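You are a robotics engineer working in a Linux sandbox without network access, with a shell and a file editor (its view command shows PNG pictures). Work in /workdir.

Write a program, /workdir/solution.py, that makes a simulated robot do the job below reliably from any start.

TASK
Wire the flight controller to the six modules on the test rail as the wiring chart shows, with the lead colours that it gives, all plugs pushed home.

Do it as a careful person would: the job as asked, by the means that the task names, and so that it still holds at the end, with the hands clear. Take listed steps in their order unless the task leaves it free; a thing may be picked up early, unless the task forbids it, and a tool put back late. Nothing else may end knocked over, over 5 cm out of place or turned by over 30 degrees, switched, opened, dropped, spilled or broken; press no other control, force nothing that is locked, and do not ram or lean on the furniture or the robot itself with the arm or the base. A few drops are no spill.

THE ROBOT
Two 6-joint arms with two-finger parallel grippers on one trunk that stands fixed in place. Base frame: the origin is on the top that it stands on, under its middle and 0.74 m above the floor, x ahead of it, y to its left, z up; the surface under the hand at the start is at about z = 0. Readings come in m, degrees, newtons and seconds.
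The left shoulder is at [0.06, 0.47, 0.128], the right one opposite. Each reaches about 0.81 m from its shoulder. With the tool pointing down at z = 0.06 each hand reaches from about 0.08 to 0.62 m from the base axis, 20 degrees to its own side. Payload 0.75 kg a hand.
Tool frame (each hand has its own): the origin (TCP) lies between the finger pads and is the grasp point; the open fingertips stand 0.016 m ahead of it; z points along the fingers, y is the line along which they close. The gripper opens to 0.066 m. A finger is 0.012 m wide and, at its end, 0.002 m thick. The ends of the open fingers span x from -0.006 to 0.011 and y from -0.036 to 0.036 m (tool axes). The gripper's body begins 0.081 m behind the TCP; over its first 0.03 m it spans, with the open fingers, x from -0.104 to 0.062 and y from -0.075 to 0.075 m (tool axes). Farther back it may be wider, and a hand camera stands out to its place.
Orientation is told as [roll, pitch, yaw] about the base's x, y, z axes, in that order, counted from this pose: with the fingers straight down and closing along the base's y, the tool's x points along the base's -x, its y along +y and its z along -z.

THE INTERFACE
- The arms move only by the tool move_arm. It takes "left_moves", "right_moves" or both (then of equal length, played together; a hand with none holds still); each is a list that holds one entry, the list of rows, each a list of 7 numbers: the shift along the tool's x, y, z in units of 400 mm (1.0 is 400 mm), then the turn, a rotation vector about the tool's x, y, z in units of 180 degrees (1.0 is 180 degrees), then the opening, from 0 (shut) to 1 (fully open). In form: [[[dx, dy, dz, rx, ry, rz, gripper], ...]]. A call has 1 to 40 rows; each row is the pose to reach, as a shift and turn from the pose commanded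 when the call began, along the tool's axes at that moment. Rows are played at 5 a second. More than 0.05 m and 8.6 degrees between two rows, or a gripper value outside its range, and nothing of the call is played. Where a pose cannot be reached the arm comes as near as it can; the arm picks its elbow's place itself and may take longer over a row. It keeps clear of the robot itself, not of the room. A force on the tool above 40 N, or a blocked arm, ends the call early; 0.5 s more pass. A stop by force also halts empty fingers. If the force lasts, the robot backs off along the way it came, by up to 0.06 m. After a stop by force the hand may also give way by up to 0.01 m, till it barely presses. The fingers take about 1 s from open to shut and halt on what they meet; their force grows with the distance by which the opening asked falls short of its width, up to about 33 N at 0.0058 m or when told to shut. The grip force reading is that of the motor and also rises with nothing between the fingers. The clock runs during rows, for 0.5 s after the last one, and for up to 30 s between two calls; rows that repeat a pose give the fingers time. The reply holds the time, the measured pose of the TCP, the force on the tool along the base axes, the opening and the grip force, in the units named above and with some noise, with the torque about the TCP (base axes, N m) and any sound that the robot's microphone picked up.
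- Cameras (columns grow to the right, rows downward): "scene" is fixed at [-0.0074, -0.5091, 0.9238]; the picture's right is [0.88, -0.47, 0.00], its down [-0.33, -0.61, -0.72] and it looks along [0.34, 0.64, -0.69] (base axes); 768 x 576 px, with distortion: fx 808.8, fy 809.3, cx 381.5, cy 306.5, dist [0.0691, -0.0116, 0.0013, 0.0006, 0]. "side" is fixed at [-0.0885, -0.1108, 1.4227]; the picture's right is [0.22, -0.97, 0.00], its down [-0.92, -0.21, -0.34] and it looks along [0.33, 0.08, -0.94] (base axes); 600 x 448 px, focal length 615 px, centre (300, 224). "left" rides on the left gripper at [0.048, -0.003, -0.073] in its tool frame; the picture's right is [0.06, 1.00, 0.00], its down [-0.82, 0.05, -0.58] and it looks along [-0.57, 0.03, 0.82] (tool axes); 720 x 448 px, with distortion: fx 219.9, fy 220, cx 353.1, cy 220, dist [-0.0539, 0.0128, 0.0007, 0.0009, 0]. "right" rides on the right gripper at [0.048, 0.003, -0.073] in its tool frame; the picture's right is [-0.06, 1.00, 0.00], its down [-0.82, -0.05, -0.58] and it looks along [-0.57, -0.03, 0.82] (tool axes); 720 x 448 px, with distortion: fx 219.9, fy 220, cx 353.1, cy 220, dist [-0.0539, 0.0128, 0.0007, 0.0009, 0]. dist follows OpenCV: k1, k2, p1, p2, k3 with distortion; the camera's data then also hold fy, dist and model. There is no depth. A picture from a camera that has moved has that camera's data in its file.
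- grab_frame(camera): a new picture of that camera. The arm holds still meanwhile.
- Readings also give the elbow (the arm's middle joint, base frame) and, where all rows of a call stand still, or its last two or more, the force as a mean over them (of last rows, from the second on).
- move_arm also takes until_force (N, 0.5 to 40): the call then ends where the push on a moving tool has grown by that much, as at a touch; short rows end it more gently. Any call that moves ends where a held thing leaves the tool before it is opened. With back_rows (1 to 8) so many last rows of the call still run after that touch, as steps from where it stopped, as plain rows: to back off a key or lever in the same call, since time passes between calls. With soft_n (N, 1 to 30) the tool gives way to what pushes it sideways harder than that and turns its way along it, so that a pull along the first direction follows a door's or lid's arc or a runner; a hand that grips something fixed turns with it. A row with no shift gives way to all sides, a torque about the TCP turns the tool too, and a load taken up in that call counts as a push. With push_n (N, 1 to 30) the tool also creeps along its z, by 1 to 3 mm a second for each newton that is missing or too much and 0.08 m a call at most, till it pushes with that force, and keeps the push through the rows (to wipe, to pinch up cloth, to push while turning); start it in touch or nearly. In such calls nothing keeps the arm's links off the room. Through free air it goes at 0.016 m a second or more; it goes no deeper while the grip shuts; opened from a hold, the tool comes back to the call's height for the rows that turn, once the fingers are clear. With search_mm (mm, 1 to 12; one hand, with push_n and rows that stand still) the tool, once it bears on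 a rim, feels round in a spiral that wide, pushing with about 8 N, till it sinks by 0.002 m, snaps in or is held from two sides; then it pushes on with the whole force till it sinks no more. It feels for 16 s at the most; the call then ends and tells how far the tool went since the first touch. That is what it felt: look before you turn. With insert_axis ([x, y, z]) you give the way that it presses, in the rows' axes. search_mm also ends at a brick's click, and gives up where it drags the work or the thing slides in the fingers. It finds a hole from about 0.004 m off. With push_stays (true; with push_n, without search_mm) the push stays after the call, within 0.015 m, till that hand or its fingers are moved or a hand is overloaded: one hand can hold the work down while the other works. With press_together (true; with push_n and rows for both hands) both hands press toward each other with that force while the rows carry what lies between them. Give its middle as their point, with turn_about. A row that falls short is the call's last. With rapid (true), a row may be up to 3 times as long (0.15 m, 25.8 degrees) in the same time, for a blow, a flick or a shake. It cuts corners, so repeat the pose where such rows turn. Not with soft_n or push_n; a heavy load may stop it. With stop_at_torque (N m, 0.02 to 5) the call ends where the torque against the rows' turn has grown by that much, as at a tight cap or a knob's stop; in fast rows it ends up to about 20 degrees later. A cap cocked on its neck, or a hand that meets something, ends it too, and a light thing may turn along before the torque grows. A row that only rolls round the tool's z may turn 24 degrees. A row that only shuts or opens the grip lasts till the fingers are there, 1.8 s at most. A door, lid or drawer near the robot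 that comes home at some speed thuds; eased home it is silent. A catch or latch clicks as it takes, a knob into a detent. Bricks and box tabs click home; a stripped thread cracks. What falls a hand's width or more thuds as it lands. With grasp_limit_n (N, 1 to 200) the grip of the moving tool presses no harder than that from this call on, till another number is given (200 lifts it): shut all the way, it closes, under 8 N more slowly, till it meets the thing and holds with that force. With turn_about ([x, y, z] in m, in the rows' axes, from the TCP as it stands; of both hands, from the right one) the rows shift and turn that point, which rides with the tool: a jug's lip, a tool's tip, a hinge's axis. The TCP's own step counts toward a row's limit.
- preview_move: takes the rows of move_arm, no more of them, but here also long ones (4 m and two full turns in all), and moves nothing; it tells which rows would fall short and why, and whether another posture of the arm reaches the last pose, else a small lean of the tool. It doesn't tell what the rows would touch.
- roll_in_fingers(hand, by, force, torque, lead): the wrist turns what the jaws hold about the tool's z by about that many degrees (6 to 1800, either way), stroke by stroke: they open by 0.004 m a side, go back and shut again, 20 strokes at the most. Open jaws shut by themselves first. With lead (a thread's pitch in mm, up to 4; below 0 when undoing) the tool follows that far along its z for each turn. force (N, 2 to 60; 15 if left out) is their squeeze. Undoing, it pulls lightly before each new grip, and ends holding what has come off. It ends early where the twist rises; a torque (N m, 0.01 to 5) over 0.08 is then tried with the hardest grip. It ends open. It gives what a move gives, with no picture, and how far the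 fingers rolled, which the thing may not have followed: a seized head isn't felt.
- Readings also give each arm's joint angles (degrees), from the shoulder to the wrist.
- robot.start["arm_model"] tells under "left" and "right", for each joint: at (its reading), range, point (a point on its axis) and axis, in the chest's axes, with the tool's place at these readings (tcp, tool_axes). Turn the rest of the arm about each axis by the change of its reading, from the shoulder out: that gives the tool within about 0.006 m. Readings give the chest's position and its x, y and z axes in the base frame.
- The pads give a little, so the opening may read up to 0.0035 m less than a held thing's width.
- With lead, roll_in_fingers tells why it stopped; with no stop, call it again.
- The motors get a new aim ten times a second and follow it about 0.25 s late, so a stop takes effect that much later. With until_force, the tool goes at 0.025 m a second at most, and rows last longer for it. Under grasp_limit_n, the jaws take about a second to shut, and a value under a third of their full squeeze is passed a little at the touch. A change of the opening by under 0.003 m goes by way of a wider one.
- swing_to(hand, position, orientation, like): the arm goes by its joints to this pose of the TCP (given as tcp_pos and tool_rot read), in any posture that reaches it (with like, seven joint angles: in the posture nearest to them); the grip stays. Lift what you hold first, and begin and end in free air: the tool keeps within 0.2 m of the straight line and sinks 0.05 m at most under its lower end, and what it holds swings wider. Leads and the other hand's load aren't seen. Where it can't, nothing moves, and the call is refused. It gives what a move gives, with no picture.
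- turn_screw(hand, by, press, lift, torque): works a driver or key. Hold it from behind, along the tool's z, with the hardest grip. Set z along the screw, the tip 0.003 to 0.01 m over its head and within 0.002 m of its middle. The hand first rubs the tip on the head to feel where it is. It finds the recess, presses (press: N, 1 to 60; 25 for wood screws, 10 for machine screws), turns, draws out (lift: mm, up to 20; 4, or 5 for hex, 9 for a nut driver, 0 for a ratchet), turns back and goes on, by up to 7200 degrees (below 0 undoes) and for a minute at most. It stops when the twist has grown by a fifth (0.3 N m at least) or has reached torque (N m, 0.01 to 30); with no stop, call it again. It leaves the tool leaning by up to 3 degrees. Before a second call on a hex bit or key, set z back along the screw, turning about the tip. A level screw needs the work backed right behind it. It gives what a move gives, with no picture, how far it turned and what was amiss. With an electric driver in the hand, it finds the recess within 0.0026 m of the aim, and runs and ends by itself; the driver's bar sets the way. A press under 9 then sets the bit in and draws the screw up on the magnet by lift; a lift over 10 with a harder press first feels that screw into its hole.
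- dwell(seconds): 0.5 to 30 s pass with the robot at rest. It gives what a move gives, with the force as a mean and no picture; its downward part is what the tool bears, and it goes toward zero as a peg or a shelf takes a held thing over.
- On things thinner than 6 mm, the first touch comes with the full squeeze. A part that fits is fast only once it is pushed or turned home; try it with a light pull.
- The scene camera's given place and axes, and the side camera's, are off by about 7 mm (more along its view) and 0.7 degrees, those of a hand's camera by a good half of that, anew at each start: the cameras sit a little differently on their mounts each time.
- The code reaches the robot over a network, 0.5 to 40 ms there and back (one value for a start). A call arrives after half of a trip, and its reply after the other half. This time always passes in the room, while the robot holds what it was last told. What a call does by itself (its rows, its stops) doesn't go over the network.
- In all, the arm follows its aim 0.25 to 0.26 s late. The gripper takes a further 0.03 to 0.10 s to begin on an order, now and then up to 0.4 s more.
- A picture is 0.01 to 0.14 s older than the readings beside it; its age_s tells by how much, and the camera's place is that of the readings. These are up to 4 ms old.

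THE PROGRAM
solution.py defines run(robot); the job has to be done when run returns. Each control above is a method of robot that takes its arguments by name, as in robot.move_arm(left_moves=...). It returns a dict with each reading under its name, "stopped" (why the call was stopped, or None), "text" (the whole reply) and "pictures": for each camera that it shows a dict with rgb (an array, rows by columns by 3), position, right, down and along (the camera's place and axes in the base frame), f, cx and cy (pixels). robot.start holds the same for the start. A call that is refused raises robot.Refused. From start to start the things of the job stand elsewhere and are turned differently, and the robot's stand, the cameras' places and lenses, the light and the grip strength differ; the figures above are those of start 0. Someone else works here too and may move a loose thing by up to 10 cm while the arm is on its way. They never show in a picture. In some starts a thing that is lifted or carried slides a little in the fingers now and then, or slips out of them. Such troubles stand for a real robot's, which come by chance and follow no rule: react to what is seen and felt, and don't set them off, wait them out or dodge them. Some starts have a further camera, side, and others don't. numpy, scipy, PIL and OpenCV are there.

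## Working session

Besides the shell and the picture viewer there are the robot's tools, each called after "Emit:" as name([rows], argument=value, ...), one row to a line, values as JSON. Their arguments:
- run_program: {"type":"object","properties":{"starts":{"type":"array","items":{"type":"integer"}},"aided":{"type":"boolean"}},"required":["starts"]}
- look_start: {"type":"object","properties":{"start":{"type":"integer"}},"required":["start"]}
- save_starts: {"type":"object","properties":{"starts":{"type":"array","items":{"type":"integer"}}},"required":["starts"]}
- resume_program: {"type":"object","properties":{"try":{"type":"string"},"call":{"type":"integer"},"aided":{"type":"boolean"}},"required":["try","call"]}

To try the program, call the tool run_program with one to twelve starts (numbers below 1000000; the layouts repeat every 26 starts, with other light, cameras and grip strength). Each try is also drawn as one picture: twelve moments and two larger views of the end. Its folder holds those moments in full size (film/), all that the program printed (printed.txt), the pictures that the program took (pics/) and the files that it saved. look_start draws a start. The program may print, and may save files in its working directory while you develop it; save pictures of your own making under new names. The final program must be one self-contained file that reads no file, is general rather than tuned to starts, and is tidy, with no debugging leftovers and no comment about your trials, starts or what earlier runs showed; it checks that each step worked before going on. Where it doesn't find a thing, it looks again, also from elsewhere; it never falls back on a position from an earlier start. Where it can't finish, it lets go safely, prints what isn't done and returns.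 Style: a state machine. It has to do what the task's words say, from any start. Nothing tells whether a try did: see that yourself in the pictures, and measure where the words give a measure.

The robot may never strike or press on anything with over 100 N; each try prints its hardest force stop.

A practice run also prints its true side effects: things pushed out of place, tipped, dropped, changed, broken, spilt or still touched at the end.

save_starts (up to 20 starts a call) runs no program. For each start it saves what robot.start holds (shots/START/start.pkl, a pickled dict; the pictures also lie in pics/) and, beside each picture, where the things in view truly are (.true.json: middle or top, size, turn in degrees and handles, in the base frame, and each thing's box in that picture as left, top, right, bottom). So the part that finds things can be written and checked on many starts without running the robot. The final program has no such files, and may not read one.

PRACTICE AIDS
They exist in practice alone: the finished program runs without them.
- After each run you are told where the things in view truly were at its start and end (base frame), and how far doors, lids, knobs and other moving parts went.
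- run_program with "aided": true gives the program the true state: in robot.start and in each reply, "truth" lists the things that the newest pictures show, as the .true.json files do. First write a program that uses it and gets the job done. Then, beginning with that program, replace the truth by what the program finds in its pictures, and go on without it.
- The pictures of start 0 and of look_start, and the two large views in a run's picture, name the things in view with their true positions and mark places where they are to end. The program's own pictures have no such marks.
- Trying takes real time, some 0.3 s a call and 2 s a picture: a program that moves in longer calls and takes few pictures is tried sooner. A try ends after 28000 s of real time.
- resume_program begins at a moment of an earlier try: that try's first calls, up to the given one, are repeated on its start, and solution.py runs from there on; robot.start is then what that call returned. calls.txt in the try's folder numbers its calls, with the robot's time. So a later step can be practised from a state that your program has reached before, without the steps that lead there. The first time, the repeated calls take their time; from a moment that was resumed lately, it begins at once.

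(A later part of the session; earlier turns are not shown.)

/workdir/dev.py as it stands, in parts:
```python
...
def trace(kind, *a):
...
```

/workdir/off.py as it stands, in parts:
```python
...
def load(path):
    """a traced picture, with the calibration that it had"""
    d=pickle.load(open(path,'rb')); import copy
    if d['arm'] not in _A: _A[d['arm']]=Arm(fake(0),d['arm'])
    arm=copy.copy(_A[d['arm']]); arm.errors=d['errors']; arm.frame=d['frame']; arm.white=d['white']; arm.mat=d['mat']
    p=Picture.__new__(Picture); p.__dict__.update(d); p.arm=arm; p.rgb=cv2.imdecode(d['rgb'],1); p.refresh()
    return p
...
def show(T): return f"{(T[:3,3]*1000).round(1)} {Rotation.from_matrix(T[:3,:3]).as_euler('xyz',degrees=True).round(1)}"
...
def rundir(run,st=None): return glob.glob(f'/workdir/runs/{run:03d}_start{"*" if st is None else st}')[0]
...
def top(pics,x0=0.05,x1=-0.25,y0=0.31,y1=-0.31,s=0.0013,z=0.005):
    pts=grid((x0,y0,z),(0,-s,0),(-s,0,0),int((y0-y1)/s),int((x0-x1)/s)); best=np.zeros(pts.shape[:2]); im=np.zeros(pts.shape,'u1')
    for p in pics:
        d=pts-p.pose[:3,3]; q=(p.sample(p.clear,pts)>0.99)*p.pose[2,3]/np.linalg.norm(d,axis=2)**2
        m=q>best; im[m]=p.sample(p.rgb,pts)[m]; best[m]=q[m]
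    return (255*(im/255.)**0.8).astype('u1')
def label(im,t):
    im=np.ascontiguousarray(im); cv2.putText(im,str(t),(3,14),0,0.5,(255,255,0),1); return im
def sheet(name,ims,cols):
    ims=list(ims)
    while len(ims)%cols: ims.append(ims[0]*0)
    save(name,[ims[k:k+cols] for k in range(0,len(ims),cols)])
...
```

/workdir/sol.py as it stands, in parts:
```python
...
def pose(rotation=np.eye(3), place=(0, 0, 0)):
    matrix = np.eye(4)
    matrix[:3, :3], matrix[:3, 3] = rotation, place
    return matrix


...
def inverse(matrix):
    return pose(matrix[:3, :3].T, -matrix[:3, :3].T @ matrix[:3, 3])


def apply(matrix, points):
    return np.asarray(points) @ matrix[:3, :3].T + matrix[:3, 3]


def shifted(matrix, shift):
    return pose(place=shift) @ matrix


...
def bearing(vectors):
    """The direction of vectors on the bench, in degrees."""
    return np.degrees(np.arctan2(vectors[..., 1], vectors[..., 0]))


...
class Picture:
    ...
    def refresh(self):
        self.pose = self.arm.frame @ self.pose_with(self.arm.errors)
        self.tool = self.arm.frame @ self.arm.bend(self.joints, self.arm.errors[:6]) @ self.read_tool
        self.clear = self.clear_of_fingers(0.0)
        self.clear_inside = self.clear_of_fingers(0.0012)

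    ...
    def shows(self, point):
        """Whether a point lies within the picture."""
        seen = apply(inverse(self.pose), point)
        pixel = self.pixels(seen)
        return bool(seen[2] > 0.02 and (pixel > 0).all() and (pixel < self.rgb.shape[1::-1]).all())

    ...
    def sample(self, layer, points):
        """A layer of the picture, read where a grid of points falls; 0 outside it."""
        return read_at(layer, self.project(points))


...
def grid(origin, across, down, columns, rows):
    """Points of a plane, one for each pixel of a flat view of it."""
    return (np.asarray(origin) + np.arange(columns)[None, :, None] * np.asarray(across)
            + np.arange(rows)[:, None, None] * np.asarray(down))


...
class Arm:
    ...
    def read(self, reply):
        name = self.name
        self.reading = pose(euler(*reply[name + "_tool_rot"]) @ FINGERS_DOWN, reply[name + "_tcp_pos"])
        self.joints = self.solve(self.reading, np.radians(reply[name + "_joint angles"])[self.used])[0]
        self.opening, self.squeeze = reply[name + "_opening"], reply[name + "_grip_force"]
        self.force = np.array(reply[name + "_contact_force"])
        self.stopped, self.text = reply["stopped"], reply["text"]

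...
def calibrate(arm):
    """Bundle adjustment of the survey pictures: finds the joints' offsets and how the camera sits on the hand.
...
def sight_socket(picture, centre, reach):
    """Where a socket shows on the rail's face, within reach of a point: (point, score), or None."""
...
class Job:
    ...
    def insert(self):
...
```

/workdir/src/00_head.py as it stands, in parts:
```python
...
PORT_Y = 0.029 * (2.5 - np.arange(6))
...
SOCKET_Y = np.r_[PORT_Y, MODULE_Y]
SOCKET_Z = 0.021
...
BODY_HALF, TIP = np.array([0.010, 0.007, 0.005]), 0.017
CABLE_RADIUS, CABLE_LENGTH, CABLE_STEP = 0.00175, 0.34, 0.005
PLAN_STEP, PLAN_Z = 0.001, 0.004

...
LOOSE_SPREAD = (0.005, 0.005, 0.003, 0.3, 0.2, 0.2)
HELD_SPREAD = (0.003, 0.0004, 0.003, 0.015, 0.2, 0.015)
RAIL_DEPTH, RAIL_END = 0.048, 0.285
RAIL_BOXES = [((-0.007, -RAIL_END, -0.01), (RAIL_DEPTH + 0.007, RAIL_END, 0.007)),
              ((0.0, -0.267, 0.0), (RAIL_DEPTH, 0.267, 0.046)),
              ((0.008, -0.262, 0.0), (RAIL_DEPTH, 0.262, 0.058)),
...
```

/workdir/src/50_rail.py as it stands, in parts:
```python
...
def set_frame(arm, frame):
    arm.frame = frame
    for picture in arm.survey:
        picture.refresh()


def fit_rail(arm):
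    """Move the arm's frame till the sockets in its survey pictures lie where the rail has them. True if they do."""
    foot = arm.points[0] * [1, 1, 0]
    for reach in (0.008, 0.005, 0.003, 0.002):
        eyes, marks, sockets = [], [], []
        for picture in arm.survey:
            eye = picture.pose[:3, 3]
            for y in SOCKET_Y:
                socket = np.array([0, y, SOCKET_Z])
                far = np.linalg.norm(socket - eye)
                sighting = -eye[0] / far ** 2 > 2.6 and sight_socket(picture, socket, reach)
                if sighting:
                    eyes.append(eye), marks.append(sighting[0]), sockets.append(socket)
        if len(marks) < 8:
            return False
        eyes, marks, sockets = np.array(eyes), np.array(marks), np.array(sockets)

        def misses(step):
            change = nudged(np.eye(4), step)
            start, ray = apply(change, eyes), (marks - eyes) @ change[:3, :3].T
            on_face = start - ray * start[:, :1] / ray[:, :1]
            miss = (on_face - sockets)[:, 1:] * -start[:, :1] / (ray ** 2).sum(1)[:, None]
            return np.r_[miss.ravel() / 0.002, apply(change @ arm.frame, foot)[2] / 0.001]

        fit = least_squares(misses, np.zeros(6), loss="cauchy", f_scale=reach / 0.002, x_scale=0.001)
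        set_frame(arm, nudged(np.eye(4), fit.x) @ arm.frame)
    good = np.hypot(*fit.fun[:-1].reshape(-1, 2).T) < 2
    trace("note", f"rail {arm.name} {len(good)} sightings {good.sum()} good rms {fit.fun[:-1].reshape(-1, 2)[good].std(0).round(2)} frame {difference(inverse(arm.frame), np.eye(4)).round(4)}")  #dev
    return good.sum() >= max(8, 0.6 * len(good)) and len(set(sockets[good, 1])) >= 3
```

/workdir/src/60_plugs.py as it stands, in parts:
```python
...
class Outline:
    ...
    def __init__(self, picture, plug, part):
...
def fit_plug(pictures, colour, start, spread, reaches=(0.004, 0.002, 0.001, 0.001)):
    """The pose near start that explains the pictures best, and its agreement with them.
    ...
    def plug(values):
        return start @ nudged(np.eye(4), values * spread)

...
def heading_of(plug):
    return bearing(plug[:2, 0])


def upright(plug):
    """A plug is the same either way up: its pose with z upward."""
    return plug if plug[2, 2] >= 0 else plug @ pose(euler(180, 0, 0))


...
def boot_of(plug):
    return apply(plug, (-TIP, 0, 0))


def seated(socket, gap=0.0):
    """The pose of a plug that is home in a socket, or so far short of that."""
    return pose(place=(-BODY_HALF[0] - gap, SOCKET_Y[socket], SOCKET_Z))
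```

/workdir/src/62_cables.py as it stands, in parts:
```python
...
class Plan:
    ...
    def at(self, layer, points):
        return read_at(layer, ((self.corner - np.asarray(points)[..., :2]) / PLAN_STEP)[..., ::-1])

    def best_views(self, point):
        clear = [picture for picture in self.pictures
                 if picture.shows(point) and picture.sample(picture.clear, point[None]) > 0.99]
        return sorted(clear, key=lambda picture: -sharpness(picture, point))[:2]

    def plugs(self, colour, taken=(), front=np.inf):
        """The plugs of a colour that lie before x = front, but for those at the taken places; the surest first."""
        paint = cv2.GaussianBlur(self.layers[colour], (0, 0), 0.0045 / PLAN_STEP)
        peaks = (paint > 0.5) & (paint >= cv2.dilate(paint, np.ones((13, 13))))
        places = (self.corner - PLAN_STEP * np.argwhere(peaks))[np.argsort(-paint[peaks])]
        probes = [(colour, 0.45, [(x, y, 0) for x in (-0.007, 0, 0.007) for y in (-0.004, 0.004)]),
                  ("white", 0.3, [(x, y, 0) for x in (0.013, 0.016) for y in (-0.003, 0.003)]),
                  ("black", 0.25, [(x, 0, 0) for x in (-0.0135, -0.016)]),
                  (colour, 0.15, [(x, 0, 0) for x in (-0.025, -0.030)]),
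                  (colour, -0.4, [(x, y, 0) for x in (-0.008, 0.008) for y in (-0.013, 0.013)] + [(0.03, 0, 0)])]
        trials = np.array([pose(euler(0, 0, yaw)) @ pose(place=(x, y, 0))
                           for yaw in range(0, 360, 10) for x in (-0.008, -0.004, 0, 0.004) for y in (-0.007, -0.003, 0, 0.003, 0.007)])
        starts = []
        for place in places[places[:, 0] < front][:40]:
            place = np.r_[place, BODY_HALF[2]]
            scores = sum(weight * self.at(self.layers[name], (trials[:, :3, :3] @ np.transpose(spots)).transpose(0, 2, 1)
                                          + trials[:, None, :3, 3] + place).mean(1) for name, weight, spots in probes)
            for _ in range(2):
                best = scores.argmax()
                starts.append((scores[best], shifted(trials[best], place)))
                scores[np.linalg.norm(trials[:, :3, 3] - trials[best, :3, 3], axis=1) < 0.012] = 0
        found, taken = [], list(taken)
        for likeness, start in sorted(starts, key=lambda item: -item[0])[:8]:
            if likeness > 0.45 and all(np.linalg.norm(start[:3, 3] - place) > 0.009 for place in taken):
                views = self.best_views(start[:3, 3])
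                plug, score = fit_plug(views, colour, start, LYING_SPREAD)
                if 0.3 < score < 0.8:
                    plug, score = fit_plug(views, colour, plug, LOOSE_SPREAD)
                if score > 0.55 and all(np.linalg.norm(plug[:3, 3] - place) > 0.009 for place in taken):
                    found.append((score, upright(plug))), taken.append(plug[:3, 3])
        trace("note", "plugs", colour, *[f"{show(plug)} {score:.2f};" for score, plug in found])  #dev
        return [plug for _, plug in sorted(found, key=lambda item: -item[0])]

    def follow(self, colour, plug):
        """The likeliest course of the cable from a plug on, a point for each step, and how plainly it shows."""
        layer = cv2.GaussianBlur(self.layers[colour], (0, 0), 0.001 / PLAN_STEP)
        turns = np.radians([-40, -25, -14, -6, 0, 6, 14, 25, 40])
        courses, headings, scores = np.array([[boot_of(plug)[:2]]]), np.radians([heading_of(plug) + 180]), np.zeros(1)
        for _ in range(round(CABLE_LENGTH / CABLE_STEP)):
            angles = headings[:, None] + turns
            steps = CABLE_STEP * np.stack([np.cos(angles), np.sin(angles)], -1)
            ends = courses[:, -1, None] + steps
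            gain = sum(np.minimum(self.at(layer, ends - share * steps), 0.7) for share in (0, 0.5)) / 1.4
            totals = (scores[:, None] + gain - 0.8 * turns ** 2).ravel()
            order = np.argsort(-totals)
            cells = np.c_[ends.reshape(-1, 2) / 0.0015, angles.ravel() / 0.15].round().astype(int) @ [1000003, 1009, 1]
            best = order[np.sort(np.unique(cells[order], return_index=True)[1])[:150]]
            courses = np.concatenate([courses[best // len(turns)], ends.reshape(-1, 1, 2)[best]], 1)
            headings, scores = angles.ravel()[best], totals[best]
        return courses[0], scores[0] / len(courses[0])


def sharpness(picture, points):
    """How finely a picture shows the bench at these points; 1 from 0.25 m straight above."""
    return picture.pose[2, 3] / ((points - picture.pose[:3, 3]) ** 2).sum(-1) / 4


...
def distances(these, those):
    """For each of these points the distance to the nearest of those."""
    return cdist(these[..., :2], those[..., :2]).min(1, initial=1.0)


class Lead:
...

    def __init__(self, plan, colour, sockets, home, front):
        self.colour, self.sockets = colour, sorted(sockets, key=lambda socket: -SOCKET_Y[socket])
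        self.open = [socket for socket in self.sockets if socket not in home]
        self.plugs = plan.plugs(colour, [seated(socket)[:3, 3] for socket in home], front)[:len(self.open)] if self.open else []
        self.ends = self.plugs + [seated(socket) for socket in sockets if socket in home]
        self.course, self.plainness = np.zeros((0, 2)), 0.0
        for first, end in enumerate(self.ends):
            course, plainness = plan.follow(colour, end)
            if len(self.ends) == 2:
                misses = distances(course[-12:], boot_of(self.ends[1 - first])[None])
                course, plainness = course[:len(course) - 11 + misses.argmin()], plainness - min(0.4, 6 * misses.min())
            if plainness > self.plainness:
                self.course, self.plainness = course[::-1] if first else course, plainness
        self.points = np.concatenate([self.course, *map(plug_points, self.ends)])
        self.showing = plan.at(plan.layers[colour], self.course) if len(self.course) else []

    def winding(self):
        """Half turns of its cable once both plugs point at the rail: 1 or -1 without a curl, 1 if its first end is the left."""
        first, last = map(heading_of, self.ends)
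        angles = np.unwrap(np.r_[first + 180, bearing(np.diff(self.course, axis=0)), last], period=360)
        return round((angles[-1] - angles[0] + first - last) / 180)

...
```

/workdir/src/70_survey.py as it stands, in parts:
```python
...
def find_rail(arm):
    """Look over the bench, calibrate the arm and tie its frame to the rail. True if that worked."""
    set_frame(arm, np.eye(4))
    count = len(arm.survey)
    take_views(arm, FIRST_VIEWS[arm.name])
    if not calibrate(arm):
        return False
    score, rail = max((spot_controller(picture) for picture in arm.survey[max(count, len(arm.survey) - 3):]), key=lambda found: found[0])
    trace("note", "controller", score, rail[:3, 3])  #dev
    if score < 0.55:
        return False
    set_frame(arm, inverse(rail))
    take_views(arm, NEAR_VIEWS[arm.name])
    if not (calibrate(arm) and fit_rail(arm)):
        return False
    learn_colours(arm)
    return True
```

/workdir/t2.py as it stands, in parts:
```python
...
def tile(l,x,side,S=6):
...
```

View /workdir/tmp/c.png

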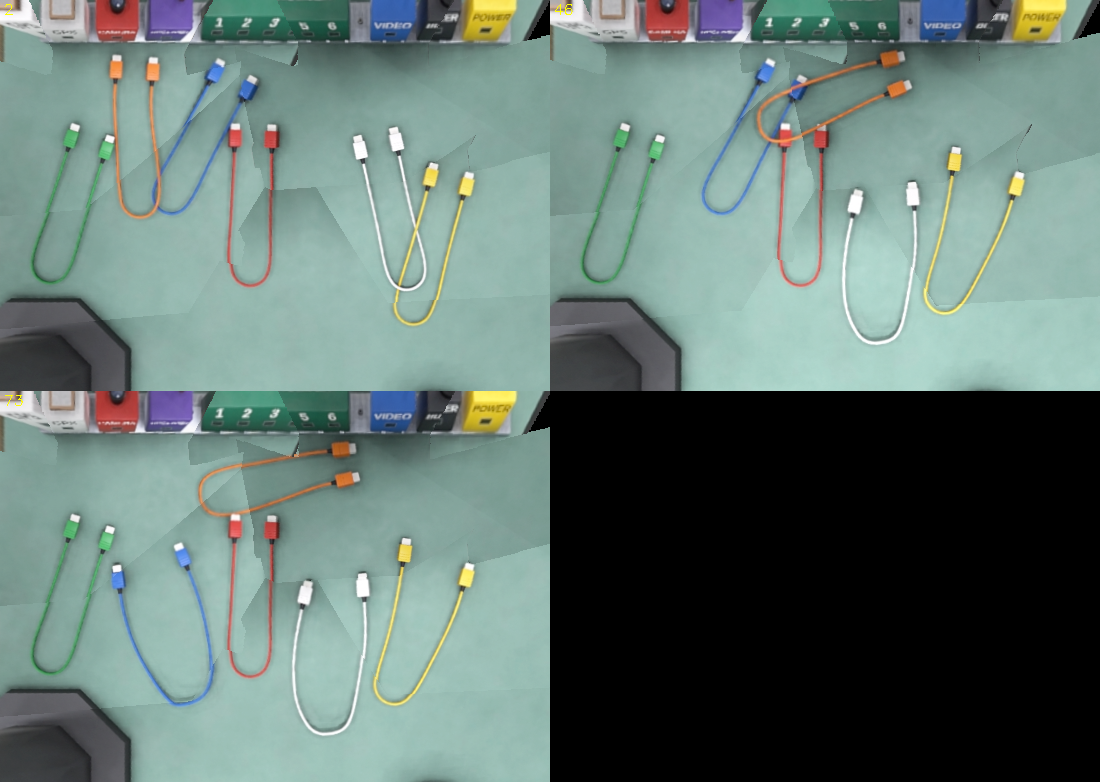

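View /workdir/start0/pics/000_scene.png

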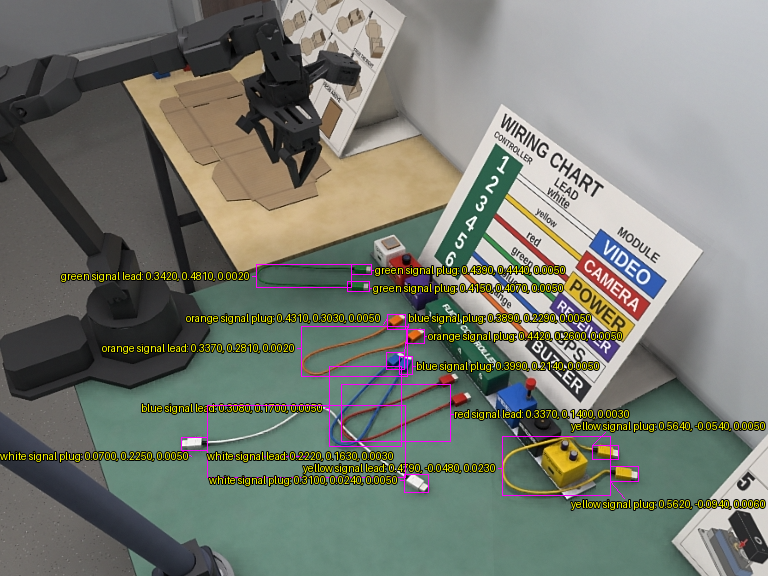

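```bash
cd /workdir && for s in 11 15; do echo start $s; grep -E "^# (choose|tip|in |held|SETBACK|miss)" runs/014_start$s/log.txt | cut -c1-110 | awk '/choose/{printf "\n%s %s |",$3,$(NF-3)} /# held/{printf " h%s",$NF} /# tip/{printf " t"} /# in /{printf " %s",$0} /SETBACK/{printf " %s",$0}'; echo; done; tail -22 runs/014_start20/log.txt | cut -c1-220; grep "^#" runs/014_start20/log.txt | cut -c1-200
```

```text
start 11

blue 6 | h0.95 h0.96 t # in [ 8.1  0.1 -2. ] True
blue 4 | h0.97 h0.97 t # in [ 7.6 -0.4 -0.9] True
orange 10 | h0.96 h0.0
orange 10 | h0.95 h0.96 t # in [ 4.  -6.6 -5.4] False h0.92 t t t t # in [ 0.1 55.6 27.1] False h1.0 t t t t # in [-47.   25.   43.1] False h0.98
orange 5 | h0.93 h0.96 t # in [ 2.5 -3.2 -1. ] False h0.98 t # in [ 5.7 -0.6  0.7] True
orange 10 | h0.96 h0.97 t # in [ 7.8  1.  -3.3] True
green 8 | h0.94 h0.99 t # in [ 7.4 -0.6 -0.4] True
green 3 | # SETBACK the fingers hold 0.0221
white 9 | h0.68
red 11 | h0.85 h0.97 t t t t # in [-11.   -1.1   6.1] False h0.94 t t t t # in [-17.3  -2.8  14.4] False h0.94 t t t t # in [-13.8  -1.9  12.4] False h0.91
red 11 | h0.92 h0.97 t # in [ 9.1  0.7 -3.4] True
white 9 | h0.86 h0.94 t # in [ 6.4 -1.1 -1.7] True
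red 2 | h0.77 h0.8 t # in [ 7.4 -0.1 -0.8] True
white 0 | h0.74 h0.94 t t # in [ 7.1 -0.1 -0.2] True
yellow 7 | h0.95 h0.97 t # in [ 6.9  0.  -1.4] True
yellow 1 | h0.96 h0.96 t # in [ 6.9 -0.6 -0.6] True
start 15

red ] | h0.96
orange 10 | h0.95 h0.96 t # in [12.  -3.4 -7.7] False h0.4
orange 5 | h0.97 h0.97 t # in [ 7.8 -0.5 -2.1] True
orange -21.1] | # SETBACK no way to take it
yellow 1 | h0.94 h0.96 t # in [ 6.6 -0.2 -0.7] True
white 0 | h0.86 h0.96 t # in [ 6.3 -0.6 -1.3] True
white -12.6] | # SETBACK no way to take it
yellow ] | # SETBACK no way to take it
white -11.9] | # SETBACK no way to take it
red -48.8] | # SETBACK no way to take it
yellow -70.9] | # SETBACK no way to take it
red 2 | h0.95 h0.97 t t # in [ 7.7 -0.3 -1. ] True
green 3 | h0.96 h0.98 t # in [ 7.9 -0.6 -0.9] True
green 8 | h0.88 h0.98 t # in [ 7.8 -0.1 -1.8] True
orange -45.7] | # SETBACK no way to take it
red -49.5] | # SETBACK no way to take it
white ] | # SETBACK no way to take it
blue 4 | h0.63
yellow 7 | h0.96 h0.97 t # in [ 7.2 -0.2 -1.3] True
blue 4 | h0.96 h0.96 t # in [ 6.9 -0.6 -0.5] True
blue 6 | # SETBACK the fingers hold 0.0218
blue 6 | h0.74 h0.97 t t t t # in [ 2.1 -2.8 -0.4] False h0.98 t t t t # in [  1.5 -13.8   6.2] False h0.93 t t t t # in [ 2.5 -6.   3.6] False h0.99
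blue 6 | h0.97 h0.98 t t t t # in [5.4 0.1 3.2] False h0.95 t # in [ 5.6 -0.  -1.1] True
red -48.6] | # SETBACK no way to take it
72 pic right
73 mv r n4 [318.4  69.  142.4] [ -0.6 -29.4  45.5] e[ 0.8  1.7 15.8] F[1.5 6.5 0.4] op65.9 sq0.1  
74 pic right
75 mv r n4 [331.8 -18.1 217. ] [ -0.2 -35.   35. ] e[-1.6 -4.3 11.6] F[3.7 7.4 0.1] op65.9 sq0.0  
76 pic right
# calibrate right 20 pics 3323 obs med 0.173 dq [ 0.    0.2   0.2   1.97  0.61  5.3  -0.06 -0.31  0.05] [-0.9 -0.2 -1.7]
# controller 0.6083040833473206 [ 0.46072478  0.16727884 -0.001     ]
77 mv r n6 [ -59.4 -131.1   90.7] [ -0.2 -25.1  30.2] e[0.3 2.1 5.8] F[-5.2 -9.5 -1.6] op65.9 sq0.2  
78 pic right
79 mv r n4 [ -38.6 -171.3   71.5] [ -0.5 -24.8  10.2] e[-1.1  0.3 15.7] F[ 6.2  8.7 -1.3] op65.9 sq0.1  
80 pic right
81 mv r n3 [ -27.8 -218.1   69.5] [ -0.5 -24.9   0.1] e[-2.6  3.5 16.8] F[ 6.   8.8 -1.2] op65.9 sq0.1  
82 pic right
83 mv r n5 [-100.3 -233.4   87.6] [  0.1 -35.  -24.6] e[-1.1 -0.2 14.9] F[ 2.9  7.4 -1.6] op65.9 sq0.0  
84 pic right
85 mv r n5 [ -28.8 -273.9   77.6] [  0.5 -25.2  -0.8] e[-2.   1.8 11.9] F[ 5.5  7.2 -0.4] op65.9 sq0.1  
86 pic right
87 mv r n6 [ -60.  -299.5   92.2] [  0.  -30.2  29.9] e[-1.2  1.1  9.5] F[ 4.6  6.1 -2.1] op65.9 sq0.0  
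88 pic right
# calibrate right 26 pics 4258 obs med 0.195 dq [ 0.    0.1   0.24  1.95  0.61  5.44 -0.09 -0.24 -0.04] [-1.  -0.4 -1.8]
== finish call 88 t 246
89 mv r n8 [-164.9 -525.8  220.5] [ 0.  -0.1  0.3] e[ 0.1 -0.8  5.3] F[-0.4 -0.1 -2.3] op65.9 sq0.1  
# calibrate left 8 pics 1381 obs med 0.127 dq [-0.   -0.2  -0.58 -2.41 -1.13 -0.37  0.03 -0.04  0.03] [ -0.9  -1.4 -10.9]
# controller 0.8199860453605652 [0.48146412 0.19926405 0.008     ]
# calibrate left 17 pics 2926 obs med 0.176 dq [-0.   -0.23 -0.57 -2.42 -1.14 -0.43  0.08  0.02 -0.04] [ -0.4  -0.6 -10.3]
# rail left 44 sightings 44 good rms [0.21 0.24] frame [ 0.4833  0.1995  0.0073 -0.0044 -0.0146  0.0134]
# colours [1.021875   0.99509805 0.9827586 ] (-0.077510625+0.025829019j)
# calibrate right 7 pics 748 obs med 0.124 dq [-0.    0.21  0.22  1.92  0.68  5.36 -0.12 -0.3   0.07] [-1.2 -0.  -2.1]
# controller 0.6328870058059692 [ 0.46028944  0.1658459  -0.001     ]
# calibrate right 13 pics 2007 obs med 0.153 dq [ 0.    0.3   0.16  1.97  0.62  5.28 -0.07 -0.31  0.04] [-0.7 -0.6 -1.6]
# calibrate right 20 pics 3323 obs med 0.173 dq [ 0.    0.2   0.2   1.97  0.61  5.3  -0.06 -0.31  0.05] [-0.9 -0.2 -1.7]
# controller 0.6083040833473206 [ 0.46072478  0.16727884 -0.001     ]
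# calibrate right 26 pics 4258 obs med 0.195 dq [ 0.    0.1   0.24  1.95  0.61  5.44 -0.09 -0.24 -0.04] [-1.  -0.4 -1.8]
```

```bash
cd /workdir && for s in 11 15; do echo start $s; awk '/^# choose/{p=($3=="orange" && $0 ~ / 10 /)} p' runs/014_start$s/log.txt | grep -v "^# loose" | awk '/== carry/{q=1} /== scan/{q=0} q' | cut -c1-330 | grep -v "pic " | awk '/^# in /{c++} c<1 || /== carry/{print; if(/== carry/)c=0} /^# in /{print}' | head -64; done
```

```text
start 11
== carry call 157 t 343
158 mv l n16 [-47.    0.2  66.4] [  0.1 -20.7  -3.7] e[  -6.9 -188.   -33.7] F[ 5.2 -4.7 -1.3] op0.1 sq25.8  stopped in row 8 (left hand): the held thing left the tool
159 mv l n39 [ -47.2 -190.6   44.7] [ -0.2 -22.2  -0.3] e[ 1.2 -0.  -9.7] F[-5.4  7.5  0.4] op0.1 sq25.7  
# held [ 1.9  0.  15.7] [180.  -21.3 180. ] 0.0
== lay_down call 160 t 353
161 mv l n6 [ -95.3 -189.1   32.5] [ -0.1 -21.7  -0. ] e[  0.5   1.2 -13.3] F[ 1.  -1.1  2.2] op0.1 sq25.8  
162 mv l n2 [ -94.8 -191.1   22.9] [  0.  -21.6  -0.3] e[ 1.5 -1.1 -9.3] F[-2.1  3.2  1.4] op0.1 sq26.0  
163 mv l n4 [ -94.3 -192.    22.8] [ -0.1 -21.6  -0.3] e[ 1.  -0.2 -9.2] F[-3.3  6.6 -0.3] op22.1 sq0.1  
164 mv l n4 [-103.8 -191.5   43. ] [  0.5 -21.5  -0.7] e[ 0.5 -0.4  4. ] F[ 3.3 -7.1 -2.3] op22.1 sq0.0  
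== carry call 186 t 390
187 mv l n13 [ -59.9 -191.8   37.4] [  0.  -21.8  -0.2] e[  2.8   2.4 -13. ] F[ 1.  -0.7  3. ] op12.8 sq33.3  
188 mv l n2 [ -52.2 -192.1   34.8] [  0.3 -21.7  -0.3] e[ 3.3  0.3 -9. ] F[-5.7  8.2 -0.2] op12.8 sq32.9  
# held [-0.4  0.5 14.5] [ 179.9  -20.8 -179.7] 0.96
== align call 189 t 400
190 mv l n2 [ -43.2 -189.9   34.8] [  0.  -21.    0.1] e[ 3.   0.6 -9.4] F[-5.   9.3  0.2] op12.8 sq33.3  
191 mv l n2 [ -37.5 -190.1   34.1] [ -0.1 -20.5   0.2] e[ 2.7  1.4 -9. ] F[-5.4  7.3 -0.8] op12.8 sq32.6  
192 mv l n1 [ -34.4 -190.7   34.3] [ -0.1 -20.5   0.2] e[ 3.5  1.9 -9.1] F[-5.8  8.2 -0.6] op12.8 sq32.2  
193 mv l n1 [ -29.8 -190.3   35.2] [  0.  -20.6   0.2] e[ 3.5  1.9 -9.9] F[-5.9  8.2  0.5] op12.8 sq32.7  
194 mv l n1 [ -27.  -190.7   34.9] [  0.1 -20.6   0.4] e[ 4.7  2.6 -9.5] F[-6.1  8.3 -0.2] op12.8 sq33.0  
# tip [-4.6 -0.1  0.4]
== insert call 194 t 406
196 mv l n2 [ -18.  -195.6   29.7] [  1.9 -18.8  -5.4] e[-3.9  7.7 -4.4] F[ -1.8 -15.    1.8] op12.8 sq32.7 {'push_n': 15, 'search_mm': 3} the left tool went since the first touch: [0.0045, -0.0019, -0.0047]
# in [ 4.  -6.6 -5.4] False
# in [ 0.1 55.6 27.1] False
# in [-47.   25.   43.1] False
== carry call 331 t 678
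332 mv r n6 [ -55.4 -190.2   41.5] [  0.5 -24.8   0.1] e[-0.8  0.9 -0.6] F[0.5 1.  1.9] op12.6 sq33.1  
333 mv r n2 [ -48.9 -192.8   34.1] [ -0.3 -24.6   0.5] e[-0.   3.9  3.5] F[-4.3 -7.6 -0.2] op12.6 sq33.1  
# held [-0.2  0.2 14.7] [ 179.9  -22.8 -179.7] 0.97
== align call 334 t 684
335 mv r n2 [ -41.1 -190.1   34.5] [ -0.3 -23.    0.7] e[-0.   2.3  3.6] F[-5.9 -8.2 -0.4] op12.6 sq33.2  
336 mv r n1 [ -36.  -190.2   34.7] [ -0.4 -22.9   0.4] e[-0.2  2.   3.5] F[-5.6 -8.2 -0.2] op12.6 sq33.2  
337 mv r n1 [ -32.4 -191.4   34.9] [ -0.3 -22.9   0.3] e[-0.2  2.7  3.2] F[ -5.9 -10.   -1. ] op12.6 sq32.8  
338 mv r n1 [ -28.6 -191.1   34.3] [ -0.3 -22.9   0.3] e[-0.1  2.6  3.6] F[-6.1 -9.2 -1. ] op12.6 sq32.9  
339 mv r n1 [ -24.4 -190.3   34.4] [ -0.  -23.    0.2] e[-0.7  1.8  3.7] F[1.8 1.5 1.3] op12.6 sq33.1  
# tip [-1.5 -0.1  0. ]
== insert call 339 t 690
341 mv r n2 [ -14.4 -189.2   32.2] [ -1.7 -20.1   1.7] e[-10.5   0.3   5.7] F[-6.2 -8.5 -2.9] op12.6 sq32.8 {'push_n': 15, 'search_mm': 3} the right tool went since the first touch: [0.0074, -0.0008, -0.0022] | heard: snap | stopped in row 2 (right hand): it sank and bears again, or is held from two sides
# in [ 7.8  1.  -3.3] True
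start 15
== carry call 114 t 261
115 mv l n13 [ -55.3 -190.6   38.5] [ -0.  -21.7  -0.1] e[-0.9  1.3 -4. ] F[-0.2 -2.2  2.2] op12.7 sq23.9  
116 mv l n2 [ -48.5 -188.6   32. ] [  0.1 -21.5   0.9] e[ 0.1 -1.5  2.1] F[-5.6  9.2 -0.8] op12.7 sq24.0  
# held [-1.4  0.2 15.6] [-180.   -18.6 -179.7] 0.96
== align call 117 t 270
118 mv l n2 [ -41.6 -189.3   35.4] [  0.  -18.6   0.2] e[-0.6 -1.9  1.5] F[-6.1  9.2 -0.3] op12.7 sq23.5  
119 mv l n1 [ -38.4 -190.7   35.1] [  0.1 -18.5   0.1] e[ 0.7 -1.1  1.8] F[-6.  10.1 -0.3] op12.7 sq24.4  
120 mv l n1 [ -32.9 -189.6   34.9] [  0.1 -18.5   0.1] e[-0.  -1.8  2.1] F[-6.4  9.2 -0.7] op12.7 sq23.7  
121 mv l n1 [ -29.6 -190.1   34.3] [  0.1 -18.5   0.1] e[ 0.2 -1.5  3. ] F[-6.8 10.8  0. ] op12.7 sq23.8  
122 mv l n1 [ -25.9 -190.2   35.3] [  0.  -18.5   0.2] e[ 0.1 -1.2  2.7] F[-4.8  5.2 -0.8] op12.7 sq24.0  
# tip [-2.6  0.  -0.1]
== insert call 122 t 276
124 mv l n2 [ -10.1 -193.    29.4] [  1.4 -14.1  -2.7] e[-15.3   1.6   8.6] F[ 6.3 -8.9  4.2] op12.8 sq24.5 {'push_n': 15, 'search_mm': 3} the left tool went since the first touch: [0.0125, -0.0012, -0.0057] | stops so far: 1, the hardest at 40 N | stopped in row 2 (left hand): the force on the tool passed its limit at 40 N (the
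# in [12.  -3.4 -7.7] False
```

```bash
cd /workdir && python3 - <<'E'
import re
def sub(f,a,b,n=1):
    s=open(f).read(); assert s.count(a)>=1,(f,a); open(f,'w').write(s.replace(a,b) if n==0 else s.replace(a,b,n))
f='src/62_cables.py'
s=open(f).read()
a=s.index('    def follow(self'); b=s.index('def sharpness')
s=s[:a]+'''    def follow(self, colour, start, headings):
        """The likeliest course of a cable from a point on, a point for each step, and how plainly it shows."""
        layer = cv2.GaussianBlur(self.layers[colour], (0, 0), 0.001 / PLAN_STEP)
        turns, headings = np.radians([-40, -25, -14, -6, 0, 6, 14, 25, 40]), np.radians(headings)
        courses, scores = np.tile(start[:2], (len(headings), 1, 1)), np.zeros(len(headings))
        for _ in range(CABLE_STEPS):
            angles = headings[:, None] + turns
            steps = CABLE_STEP * np.stack([np.cos(angles), np.sin(angles)], -1)
            ends = courses[:, -1, None] + steps
            gain = sum(np.minimum(self.at(layer, ends - share * steps), 0.7) for share in (0, 0.5)) / 1.4
            totals = (scores[:, None] + gain - 0.8 * turns ** 2).ravel()
            order = np.argsort(-totals)
            cells = np.c_[ends.reshape(-1, 2) / 0.0015, angles.ravel() / 0.15].round().astype(int) @ [1000003, 1009, 1]
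            best = order[np.sort(np.unique(cells[order], return_index=True)[1])[:150]]
            courses = np.concatenate([courses[best // len(turns)], ends.reshape(-1, 1, 2)[best]], 1)
            headings, scores = angles.ravel()[best], totals[best]
        return courses[0], scores[0] / len(courses[0])

    def shown_part(self, colour, course):
        """A course as far as its cable shows."""
        return course[:1 + np.cumsum(np.minimum(self.at(self.layers[colour], course), 0.6) - 0.2).argmax()]

    def glimpse(self, colour):
        """The longest piece of a cable that shows on the bench; no points if there is none."""
        paint = self.layers[colour]
        thin = cv2.GaussianBlur(paint, (0, 0), 0.0015 / PLAN_STEP) - 2 * cv2.GaussianBlur(paint, (0, 0), 0.01 / PLAN_STEP)
        places = self.peaks(thin, 0.1, 0.06)
        pieces = [self.shown_part(colour, self.follow(colour, place, range(0, 360, 20))[0]) for place in places[on_bench(places)][:6]]
        piece = max(pieces, key=len, default=[])
        if len(piece) > 4:
            piece = self.shown_part(colour, self.follow(colour, piece[-1], [bearing(piece[-4] - piece[-1])])[0])
        return piece if len(piece) > 10 else np.zeros((0, 2))


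def on_bench(points):
    """Whether points lie on the part of the bench that serves for the work."""
    return (points[..., 0] > -BENCH_DEPTH) & (points[..., 0] < -0.01) & (np.abs(points[..., 1]) < BENCH_END)


'''+s[b:]
s=s.replace('''    def plugs(self, colour, taken=(), front=np.inf):
        """The plugs of a colour that lie before x = front, but for those at the taken places; the surest first."""
        paint = cv2.GaussianBlur(self.layers[colour], (0, 0), 0.0045 / PLAN_STEP)
        peaks = (paint > 0.5) & (paint >= cv2.dilate(paint, np.ones((13, 13))))
        places = (self.corner - PLAN_STEP * np.argwhere(peaks))[np.argsort(-paint[peaks])]
''','''    def peaks(self, layer, least, spacing):
        """The places where a layer is highest, the highest first."""
        peaks = (layer > least) & (layer >= cv2.dilate(layer, np.ones((round(spacing / PLAN_STEP),) * 2)))
        return (self.corner - PLAN_STEP * np.argwhere(peaks))[np.argsort(-layer[peaks])]

    def stuck_plugs(self, colour, sockets):
        """The plugs of a colour that stick in these sockets without being home."""
        fits = [fit_plug(self.best_views(start[:3, 3]), colour, start, LOOSE_SPREAD) for start in (seated(socket, 0.003) for socket in sockets)]
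        return [upright(plug) for plug, score in fits if score > 0.6 and in_socket(plug)]

    def plugs(self, colour, taken):
        """The plugs of a colour that lie before the rail, but for those at the taken places; the surest first."""
        places = self.peaks(cv2.GaussianBlur(self.layers[colour], (0, 0), 0.0045 / PLAN_STEP), 0.5, 0.013)
''')
s=s.replace("for place in places[places[:, 0] < front][:40]:","for place in places[places[:, 0] < 0][:40]:")
s=s.replace("np.linalg.norm(start[:3, 3] - place) > 0.009 for place in taken","np.linalg.norm(start[:3, 3] - place) > 0.009 for place in taken")
a=s.index('    def __init__(self, plan, colour, sockets, home, front)'); b=s.index('    def winding')
s=s[:a]+'''    def __init__(self, plan, colour, sockets, home):
        self.colour, self.sockets = colour, sorted(sockets, key=lambda socket: -SOCKET_Y[socket])
        self.open = [socket for socket in self.sockets if socket not in home]
        fixed, self.plugs = [seated(socket) for socket in sockets if socket in home], []
        if self.open:
            self.plugs = plan.stuck_plugs(colour, self.open)
            self.plugs = (self.plugs + plan.plugs(colour, [plug[:3, 3] for plug in fixed + self.plugs]))[:len(self.open)]
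        self.ends = self.plugs + fixed
        self.course = self.trace_cable(plan)
        self.points = np.concatenate([self.course, *map(plug_points, self.ends)])
        self.showing = plan.at(plan.layers[colour], self.course) if len(self.course) else []

    def trace_cable(self, plan):
        found = [plan.follow(self.colour, boot_of(end), [heading_of(end) + 180]) for end in self.ends]
        if len(found) < 2:
            return plan.shown_part(self.colour, found[0][0]) if found else plan.glimpse(self.colour)
        ways = []
        for (course, plainness), other, way in zip(found, self.ends[::-1], (1, -1)):
            misses = distances(course[-12:], boot_of(other)[None])
            ways.append((plainness - min(0.4, 6 * misses.min()), course[:len(course) - 11 + misses.argmin()][::way]))
        trace("note", "course", self.colour, *[round(way[0], 2) for way in ways])  #dev
        return max(ways, key=lambda way: way[0])[1]

'''+s[b:]
open(f,'w').write(s)
sub('src/00_head.py',"CABLE_RADIUS, CABLE_LENGTH, CABLE_STEP = 0.00175, 0.34, 0.005\n","CABLE_RADIUS, CABLE_LENGTH, CABLE_STEP, CABLE_STEPS = 0.00175, 0.34, 0.005, 68\n")
sub('src/00_head.py',"RAIL_DEPTH, RAIL_END = 0.048, 0.285\n","RAIL_DEPTH, RAIL_END = 0.048, 0.285\nBENCH_DEPTH, BENCH_END = 0.43, 0.325\n")
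sub('src/60_plugs.py','''def seated(''','''def in_socket(plug):
    tip = apply(plug, (TIP, 0, 0))
    return tip[0] > -0.001 and abs(tip[2] - SOCKET_Z) < 0.004 and np.abs(tip[1] - SOCKET_Y).min() < 0.004


def seated(''')
# rail: try neighbouring sockets
sub('src/50_rail.py','''"""Move the arm's frame till the sockets in its survey pictures lie where the rail has them. True if they do."""''','''"""Move the arm's frame till the sockets in its survey pictures lie where the rail has them. Tells how many do."""''')
sub('src/50_rail.py',"            return False\n        eyes, marks","            return 0\n        eyes, marks")
sub('src/50_rail.py',"    return good.sum() >= max(8, 0.6 * len(good)) and len(set(sockets[good, 1])) >= 3\n",'''    ports = np.abs(sockets[good, 1]) <= PORT_Y[0]
    return good.sum() if good.sum() >= max(8, 0.6 * len(good)) and ports.any() and not ports.all() else 0


def tie_to_rail(arm):
    """Fit the arm's frame to the rail; the controller may have been taken for a socket to either side. True if it fits."""
    start, fits = arm.frame, []
    for shift in (0, PORT_Y[0] - PORT_Y[1], PORT_Y[1] - PORT_Y[0]):
        set_frame(arm, shifted(start, (0, shift, 0)))
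        fits.append((fit_rail(arm), arm.frame))
    count, frame = max(fits, key=lambda fit: fit[0])
    set_frame(arm, frame)
    return count > 0
''')
sub('src/70_survey.py',"calibrate(arm) and fit_rail(arm)","calibrate(arm) and tie_to_rail(arm)")
E
cat > tmp/t_rail.py <<'E'
import sys; sys.path.insert(0,'/workdir')
from off import *
run,st,name=int(sys.argv[1]),int(sys.argv[2]),sys.argv[3]
P=[load(f) for f in sorted(glob.glob(rundir(run,st)+'/pk/*.pkl'))[:45]]
P=[p for p in P if p.arm.name==name][:13 if name=='right' else 17]
arm=P[-1].arm; arm.survey=P
for p in P: p.arm=arm; p.refresh()
t=time.time(); calibrate(arm); print(time.time()-t); print(tie_to_rail(arm),time.time()-t)
E
python3 build.py lib && python3 tmp/t_rail.py 14 20 right; python3 tmp/t_rail.py 14 11 right;  python3 tmp/t_rail.py 14 15 right; python3 tmp/t_rail.py 14 15 left
```

```text
calibrate right 13 pics 2013 obs med 0.153 dq [ 0.    0.3   0.17  1.97  0.62  5.28 -0.07 -0.3   0.04] [-0.7 -0.6 -1.6]
7.139879941940308
rail right 14 sightings 14 good rms [0.51 0.47] frame [ 0.4659  0.1427 -0.0066 -0.0209 -0.0154 -0.0082]
rail right 19 sightings 19 good rms [0.23 0.37] frame [ 0.4619  0.198  -0.0039 -0.0041  0.0029  0.0093]
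True 13.52684760093689
calibrate right 13 pics 2234 obs med 0.184 dq [-0.    0.2   0.25 -2.26 -0.38  3.29  0.08 -0.11  0.18] [1.  1.7 0.1]
6.923914909362793
False 9.648638010025024
calibrate right 13 pics 1913 obs med 0.150 dq [ 0.    0.21 -0.25 -2.45 -0.6   2.5   0.05 -0.07  0.06] [ 0.4 -4.5 -6.6]
7.536186695098877
rail right 24 sightings 22 good rms [0.22 0.29] frame [ 0.4833  0.1849  0.0005  0.0009  0.0003 -0.0134]
True 11.973380327224731
calibrate left 17 pics 3132 obs med 0.204 dq [-0.    0.83  0.34  0.24 -1.23 -1.08  0.31 -0.44 -0.21] [-4.5  0.  10.7]
12.473814964294434
rail left 43 sightings 40 good rms [0.37 0.36] frame [ 0.4724  0.1916 -0.0066  0.001   0.0152 -0.0009]
rail left 21 sightings 19 good rms [0.31 0.4 ] frame [ 0.4725  0.1628 -0.0066  0.0052  0.0122  0.0019]
rail left 20 sightings 20 good rms [0.28 0.37] frame [ 0.4724  0.2208 -0.0064  0.0047  0.0127  0.0027]
True 27.08756971359253
```

```bash
cd /workdir && for s in 11 15; do grep -E "^# (calib|controller|rail|view|colours)" runs/014_start$s/log.txt | cut -c1-160; done; grep -n "pic right" runs/014_start11/log.txt | head -30 | tr '\n' ' '
```

```text
# calibrate left 8 pics 1190 obs med 0.157 dq [-0.    0.22  0.2  -0.09 -3.02  2.46  0.42  0.2  -0.  ] [ 8.7 -1.7  0.8]
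# controller 0.845273494720459 [ 0.48252046  0.19620257 -0.003     ]
# calibrate left 17 pics 2596 obs med 0.225 dq [-0.    0.05  0.2  -0.06 -3.05  2.41  0.27  0.22  0.05] [ 5.4 -2.9  1.6]
# rail left 47 sightings 46 good rms [0.65 0.47] frame [ 0.4816  0.1927  0.0002 -0.0003 -0.0004  0.0004]
# colours [1.0044643 0.992163  1.0029325] (-0.07293892+0.020842344j)
# calibrate right 7 pics 926 obs med 0.132 dq [-0.    0.2   0.21 -2.25 -0.35  3.35  0.07 -0.07  0.12] [1.8 1.1 1.2]
# controller 0.7021201848983765 [ 0.4867219   0.19135984 -0.005     ]
# calibrate right 13 pics 2218 obs med 0.185 dq [-0.    0.19  0.24 -2.26 -0.37  3.29  0.09 -0.11  0.19] [1.  1.8 0.1]
# rail right 25 sightings 25 good rms [0.48 0.26] frame [ 0.4793  0.1856  0.0019  0.0054  0.0039 -0.0121]
# colours [0.9230769 1.0044297 1.0707965] (-0.078810066+0.021797528j)
# calibrate left 8 pics 1443 obs med 0.166 dq [-0.    0.7   0.97  0.23 -1.82 -0.85  0.18 -0.46 -0.21] [-5.6  0.5  9.7]
# controller 0.8419921398162842 [ 0.47454726  0.19096236 -0.009     ]
# calibrate left 17 pics 3027 obs med 0.202 dq [-0.    0.83  0.32  0.24 -1.22 -1.09  0.31 -0.44 -0.22] [-4.5  0.2 10.6]
# rail left 43 sightings 40 good rms [0.37 0.36] frame [ 0.4724  0.1916 -0.0064  0.0011  0.0148 -0.0009]
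# colours [1.0051546 0.9934102 1.       ] (-0.07177669+0.026034148j)
# calibrate right 7 pics 630 obs med 0.139 dq [-0.    0.41  0.06 -2.36 -0.87  2.57  0.01 -0.13  0.03] [ 0.5 -5.4 -5.9]
# controller 0.6797964572906494 [ 0.4863579   0.18636275 -0.008     ]
# calibrate right 13 pics 1911 obs med 0.152 dq [-0.    0.22 -0.26 -2.45 -0.59  2.49  0.05 -0.07  0.06] [ 0.4 -4.5 -6.7]
# rail right 24 sightings 22 good rms [0.22 0.3 ] frame [ 0.4833  0.1849  0.0005  0.0008 -0.     -0.0133]
# colours [1.0101596 1.0044053 0.9846449] (-0.07059261+0.02573154j)
44:38 pic right 46:40 pic right 48:42 pic right 50:44 pic right 52:46 pic right 54:48 pic right 56:50 pic right 60:52 pic right 62:54 pic right 64:56 pic right 66:58 pic right 68:60 pic right 70:62 pic right 492:321 pic right 494:323 pic right 501:328 pic right 505:331 pic right 510:334 pic right 520:340 pic right 523:342 pic right 526:345 pic right 846:563 pic right 848:565 pic right 856:571 pic right 860:574 pic right 865:577 pic right 875:583 pic right 878:585 pic right 881:588 pic right 
```

```bash
cd /workdir && cat > tmp/t_rail2.py <<'E'
import sys; sys.path.insert(0,'/workdir')
from off import *
run,st,name=int(sys.argv[1]),int(sys.argv[2]),sys.argv[3]
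P=[load(f) for f in sorted(glob.glob(rundir(run,st)+'/pk/*.pkl'))[:45]]
P=[p for p in P if p.arm.name==name][:13 if name=='right' else 17]
arm=P[-1].arm; arm.survey=P
print(show(inverse(arm.frame)))
for p in P: p.arm=arm; p.refresh()
calibrate(arm)
for p in P:
    eye=p.pose[:3,3]; out=[]
    for k,y in enumerate(SOCKET_Y):
        s=np.array([0,y,SOCKET_Z]); far=np.linalg.norm(s-eye)
        g=-eye[0]/far**2>2.6 and sight_socket(p,s,0.008)
        if g: out.append(f'{k}:{((g[0]-s)[1:]*1000).round(1)}{g[1]:.2f}')
    print(eye.round(2),*out)
print(fit_rail(arm))
ims=[top([p],x0=0.1,x1=-0.1,y0=0.15,y1=-0.33,s=0.001,z=0.021) for p in P[4:]]
ims=[label(p.sample(p.rgb,grid((0,0.12,0.08),(0,-0.0005,0),(0,0,-0.0005),840,160)),k) for k,p in enumerate(P)][3:]
for im in ims:
    for y in SOCKET_Y: cv2.circle(im,(int((0.12-y)/0.0005),118),3,(255,0,255),-1)
sheet('a',ims,2)
E
python3 tmp/t_rail2.py 14 11 right
```

```text
[486.7 191.4  -5. ] [0. 0. 3.]
calibrate right 13 pics 2234 obs med 0.184 dq [-0.    0.2   0.25 -2.26 -0.38  3.29  0.08 -0.11  0.18] [1.  1.7 0.1]
[-0.2  -0.41  0.31]
[-0.27 -0.29  0.23]
[-0.15 -0.28  0.21]
[-0.22 -0.19  0.25]
[-0.17 -0.2   0.19]
[-0.23 -0.16  0.19] 5:[-0.5 -2.7]0.71 9:[-3.6 -6.3]0.83
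[-0.23 -0.24  0.25]
[-0.12 -0.17  0.14] 4:[ 5.9 -4.3]0.81 5:[ 4.8 -6.5]0.86 10:[-8.1  1.3]0.52
[-0.11 -0.18  0.12] 10:[-6.1  4.4]0.53
[-0.1  -0.21  0.11] 10:[-4.6  2. ]0.59
[-0.17 -0.2   0.12] 5:[ 4.  -1.2]0.94 9:[ 1.1 -4.1]0.87 10:[-4.4 -6.9]0.84
[-0.1  -0.27  0.12]
[-0.13 -0.33  0.13]
0
```

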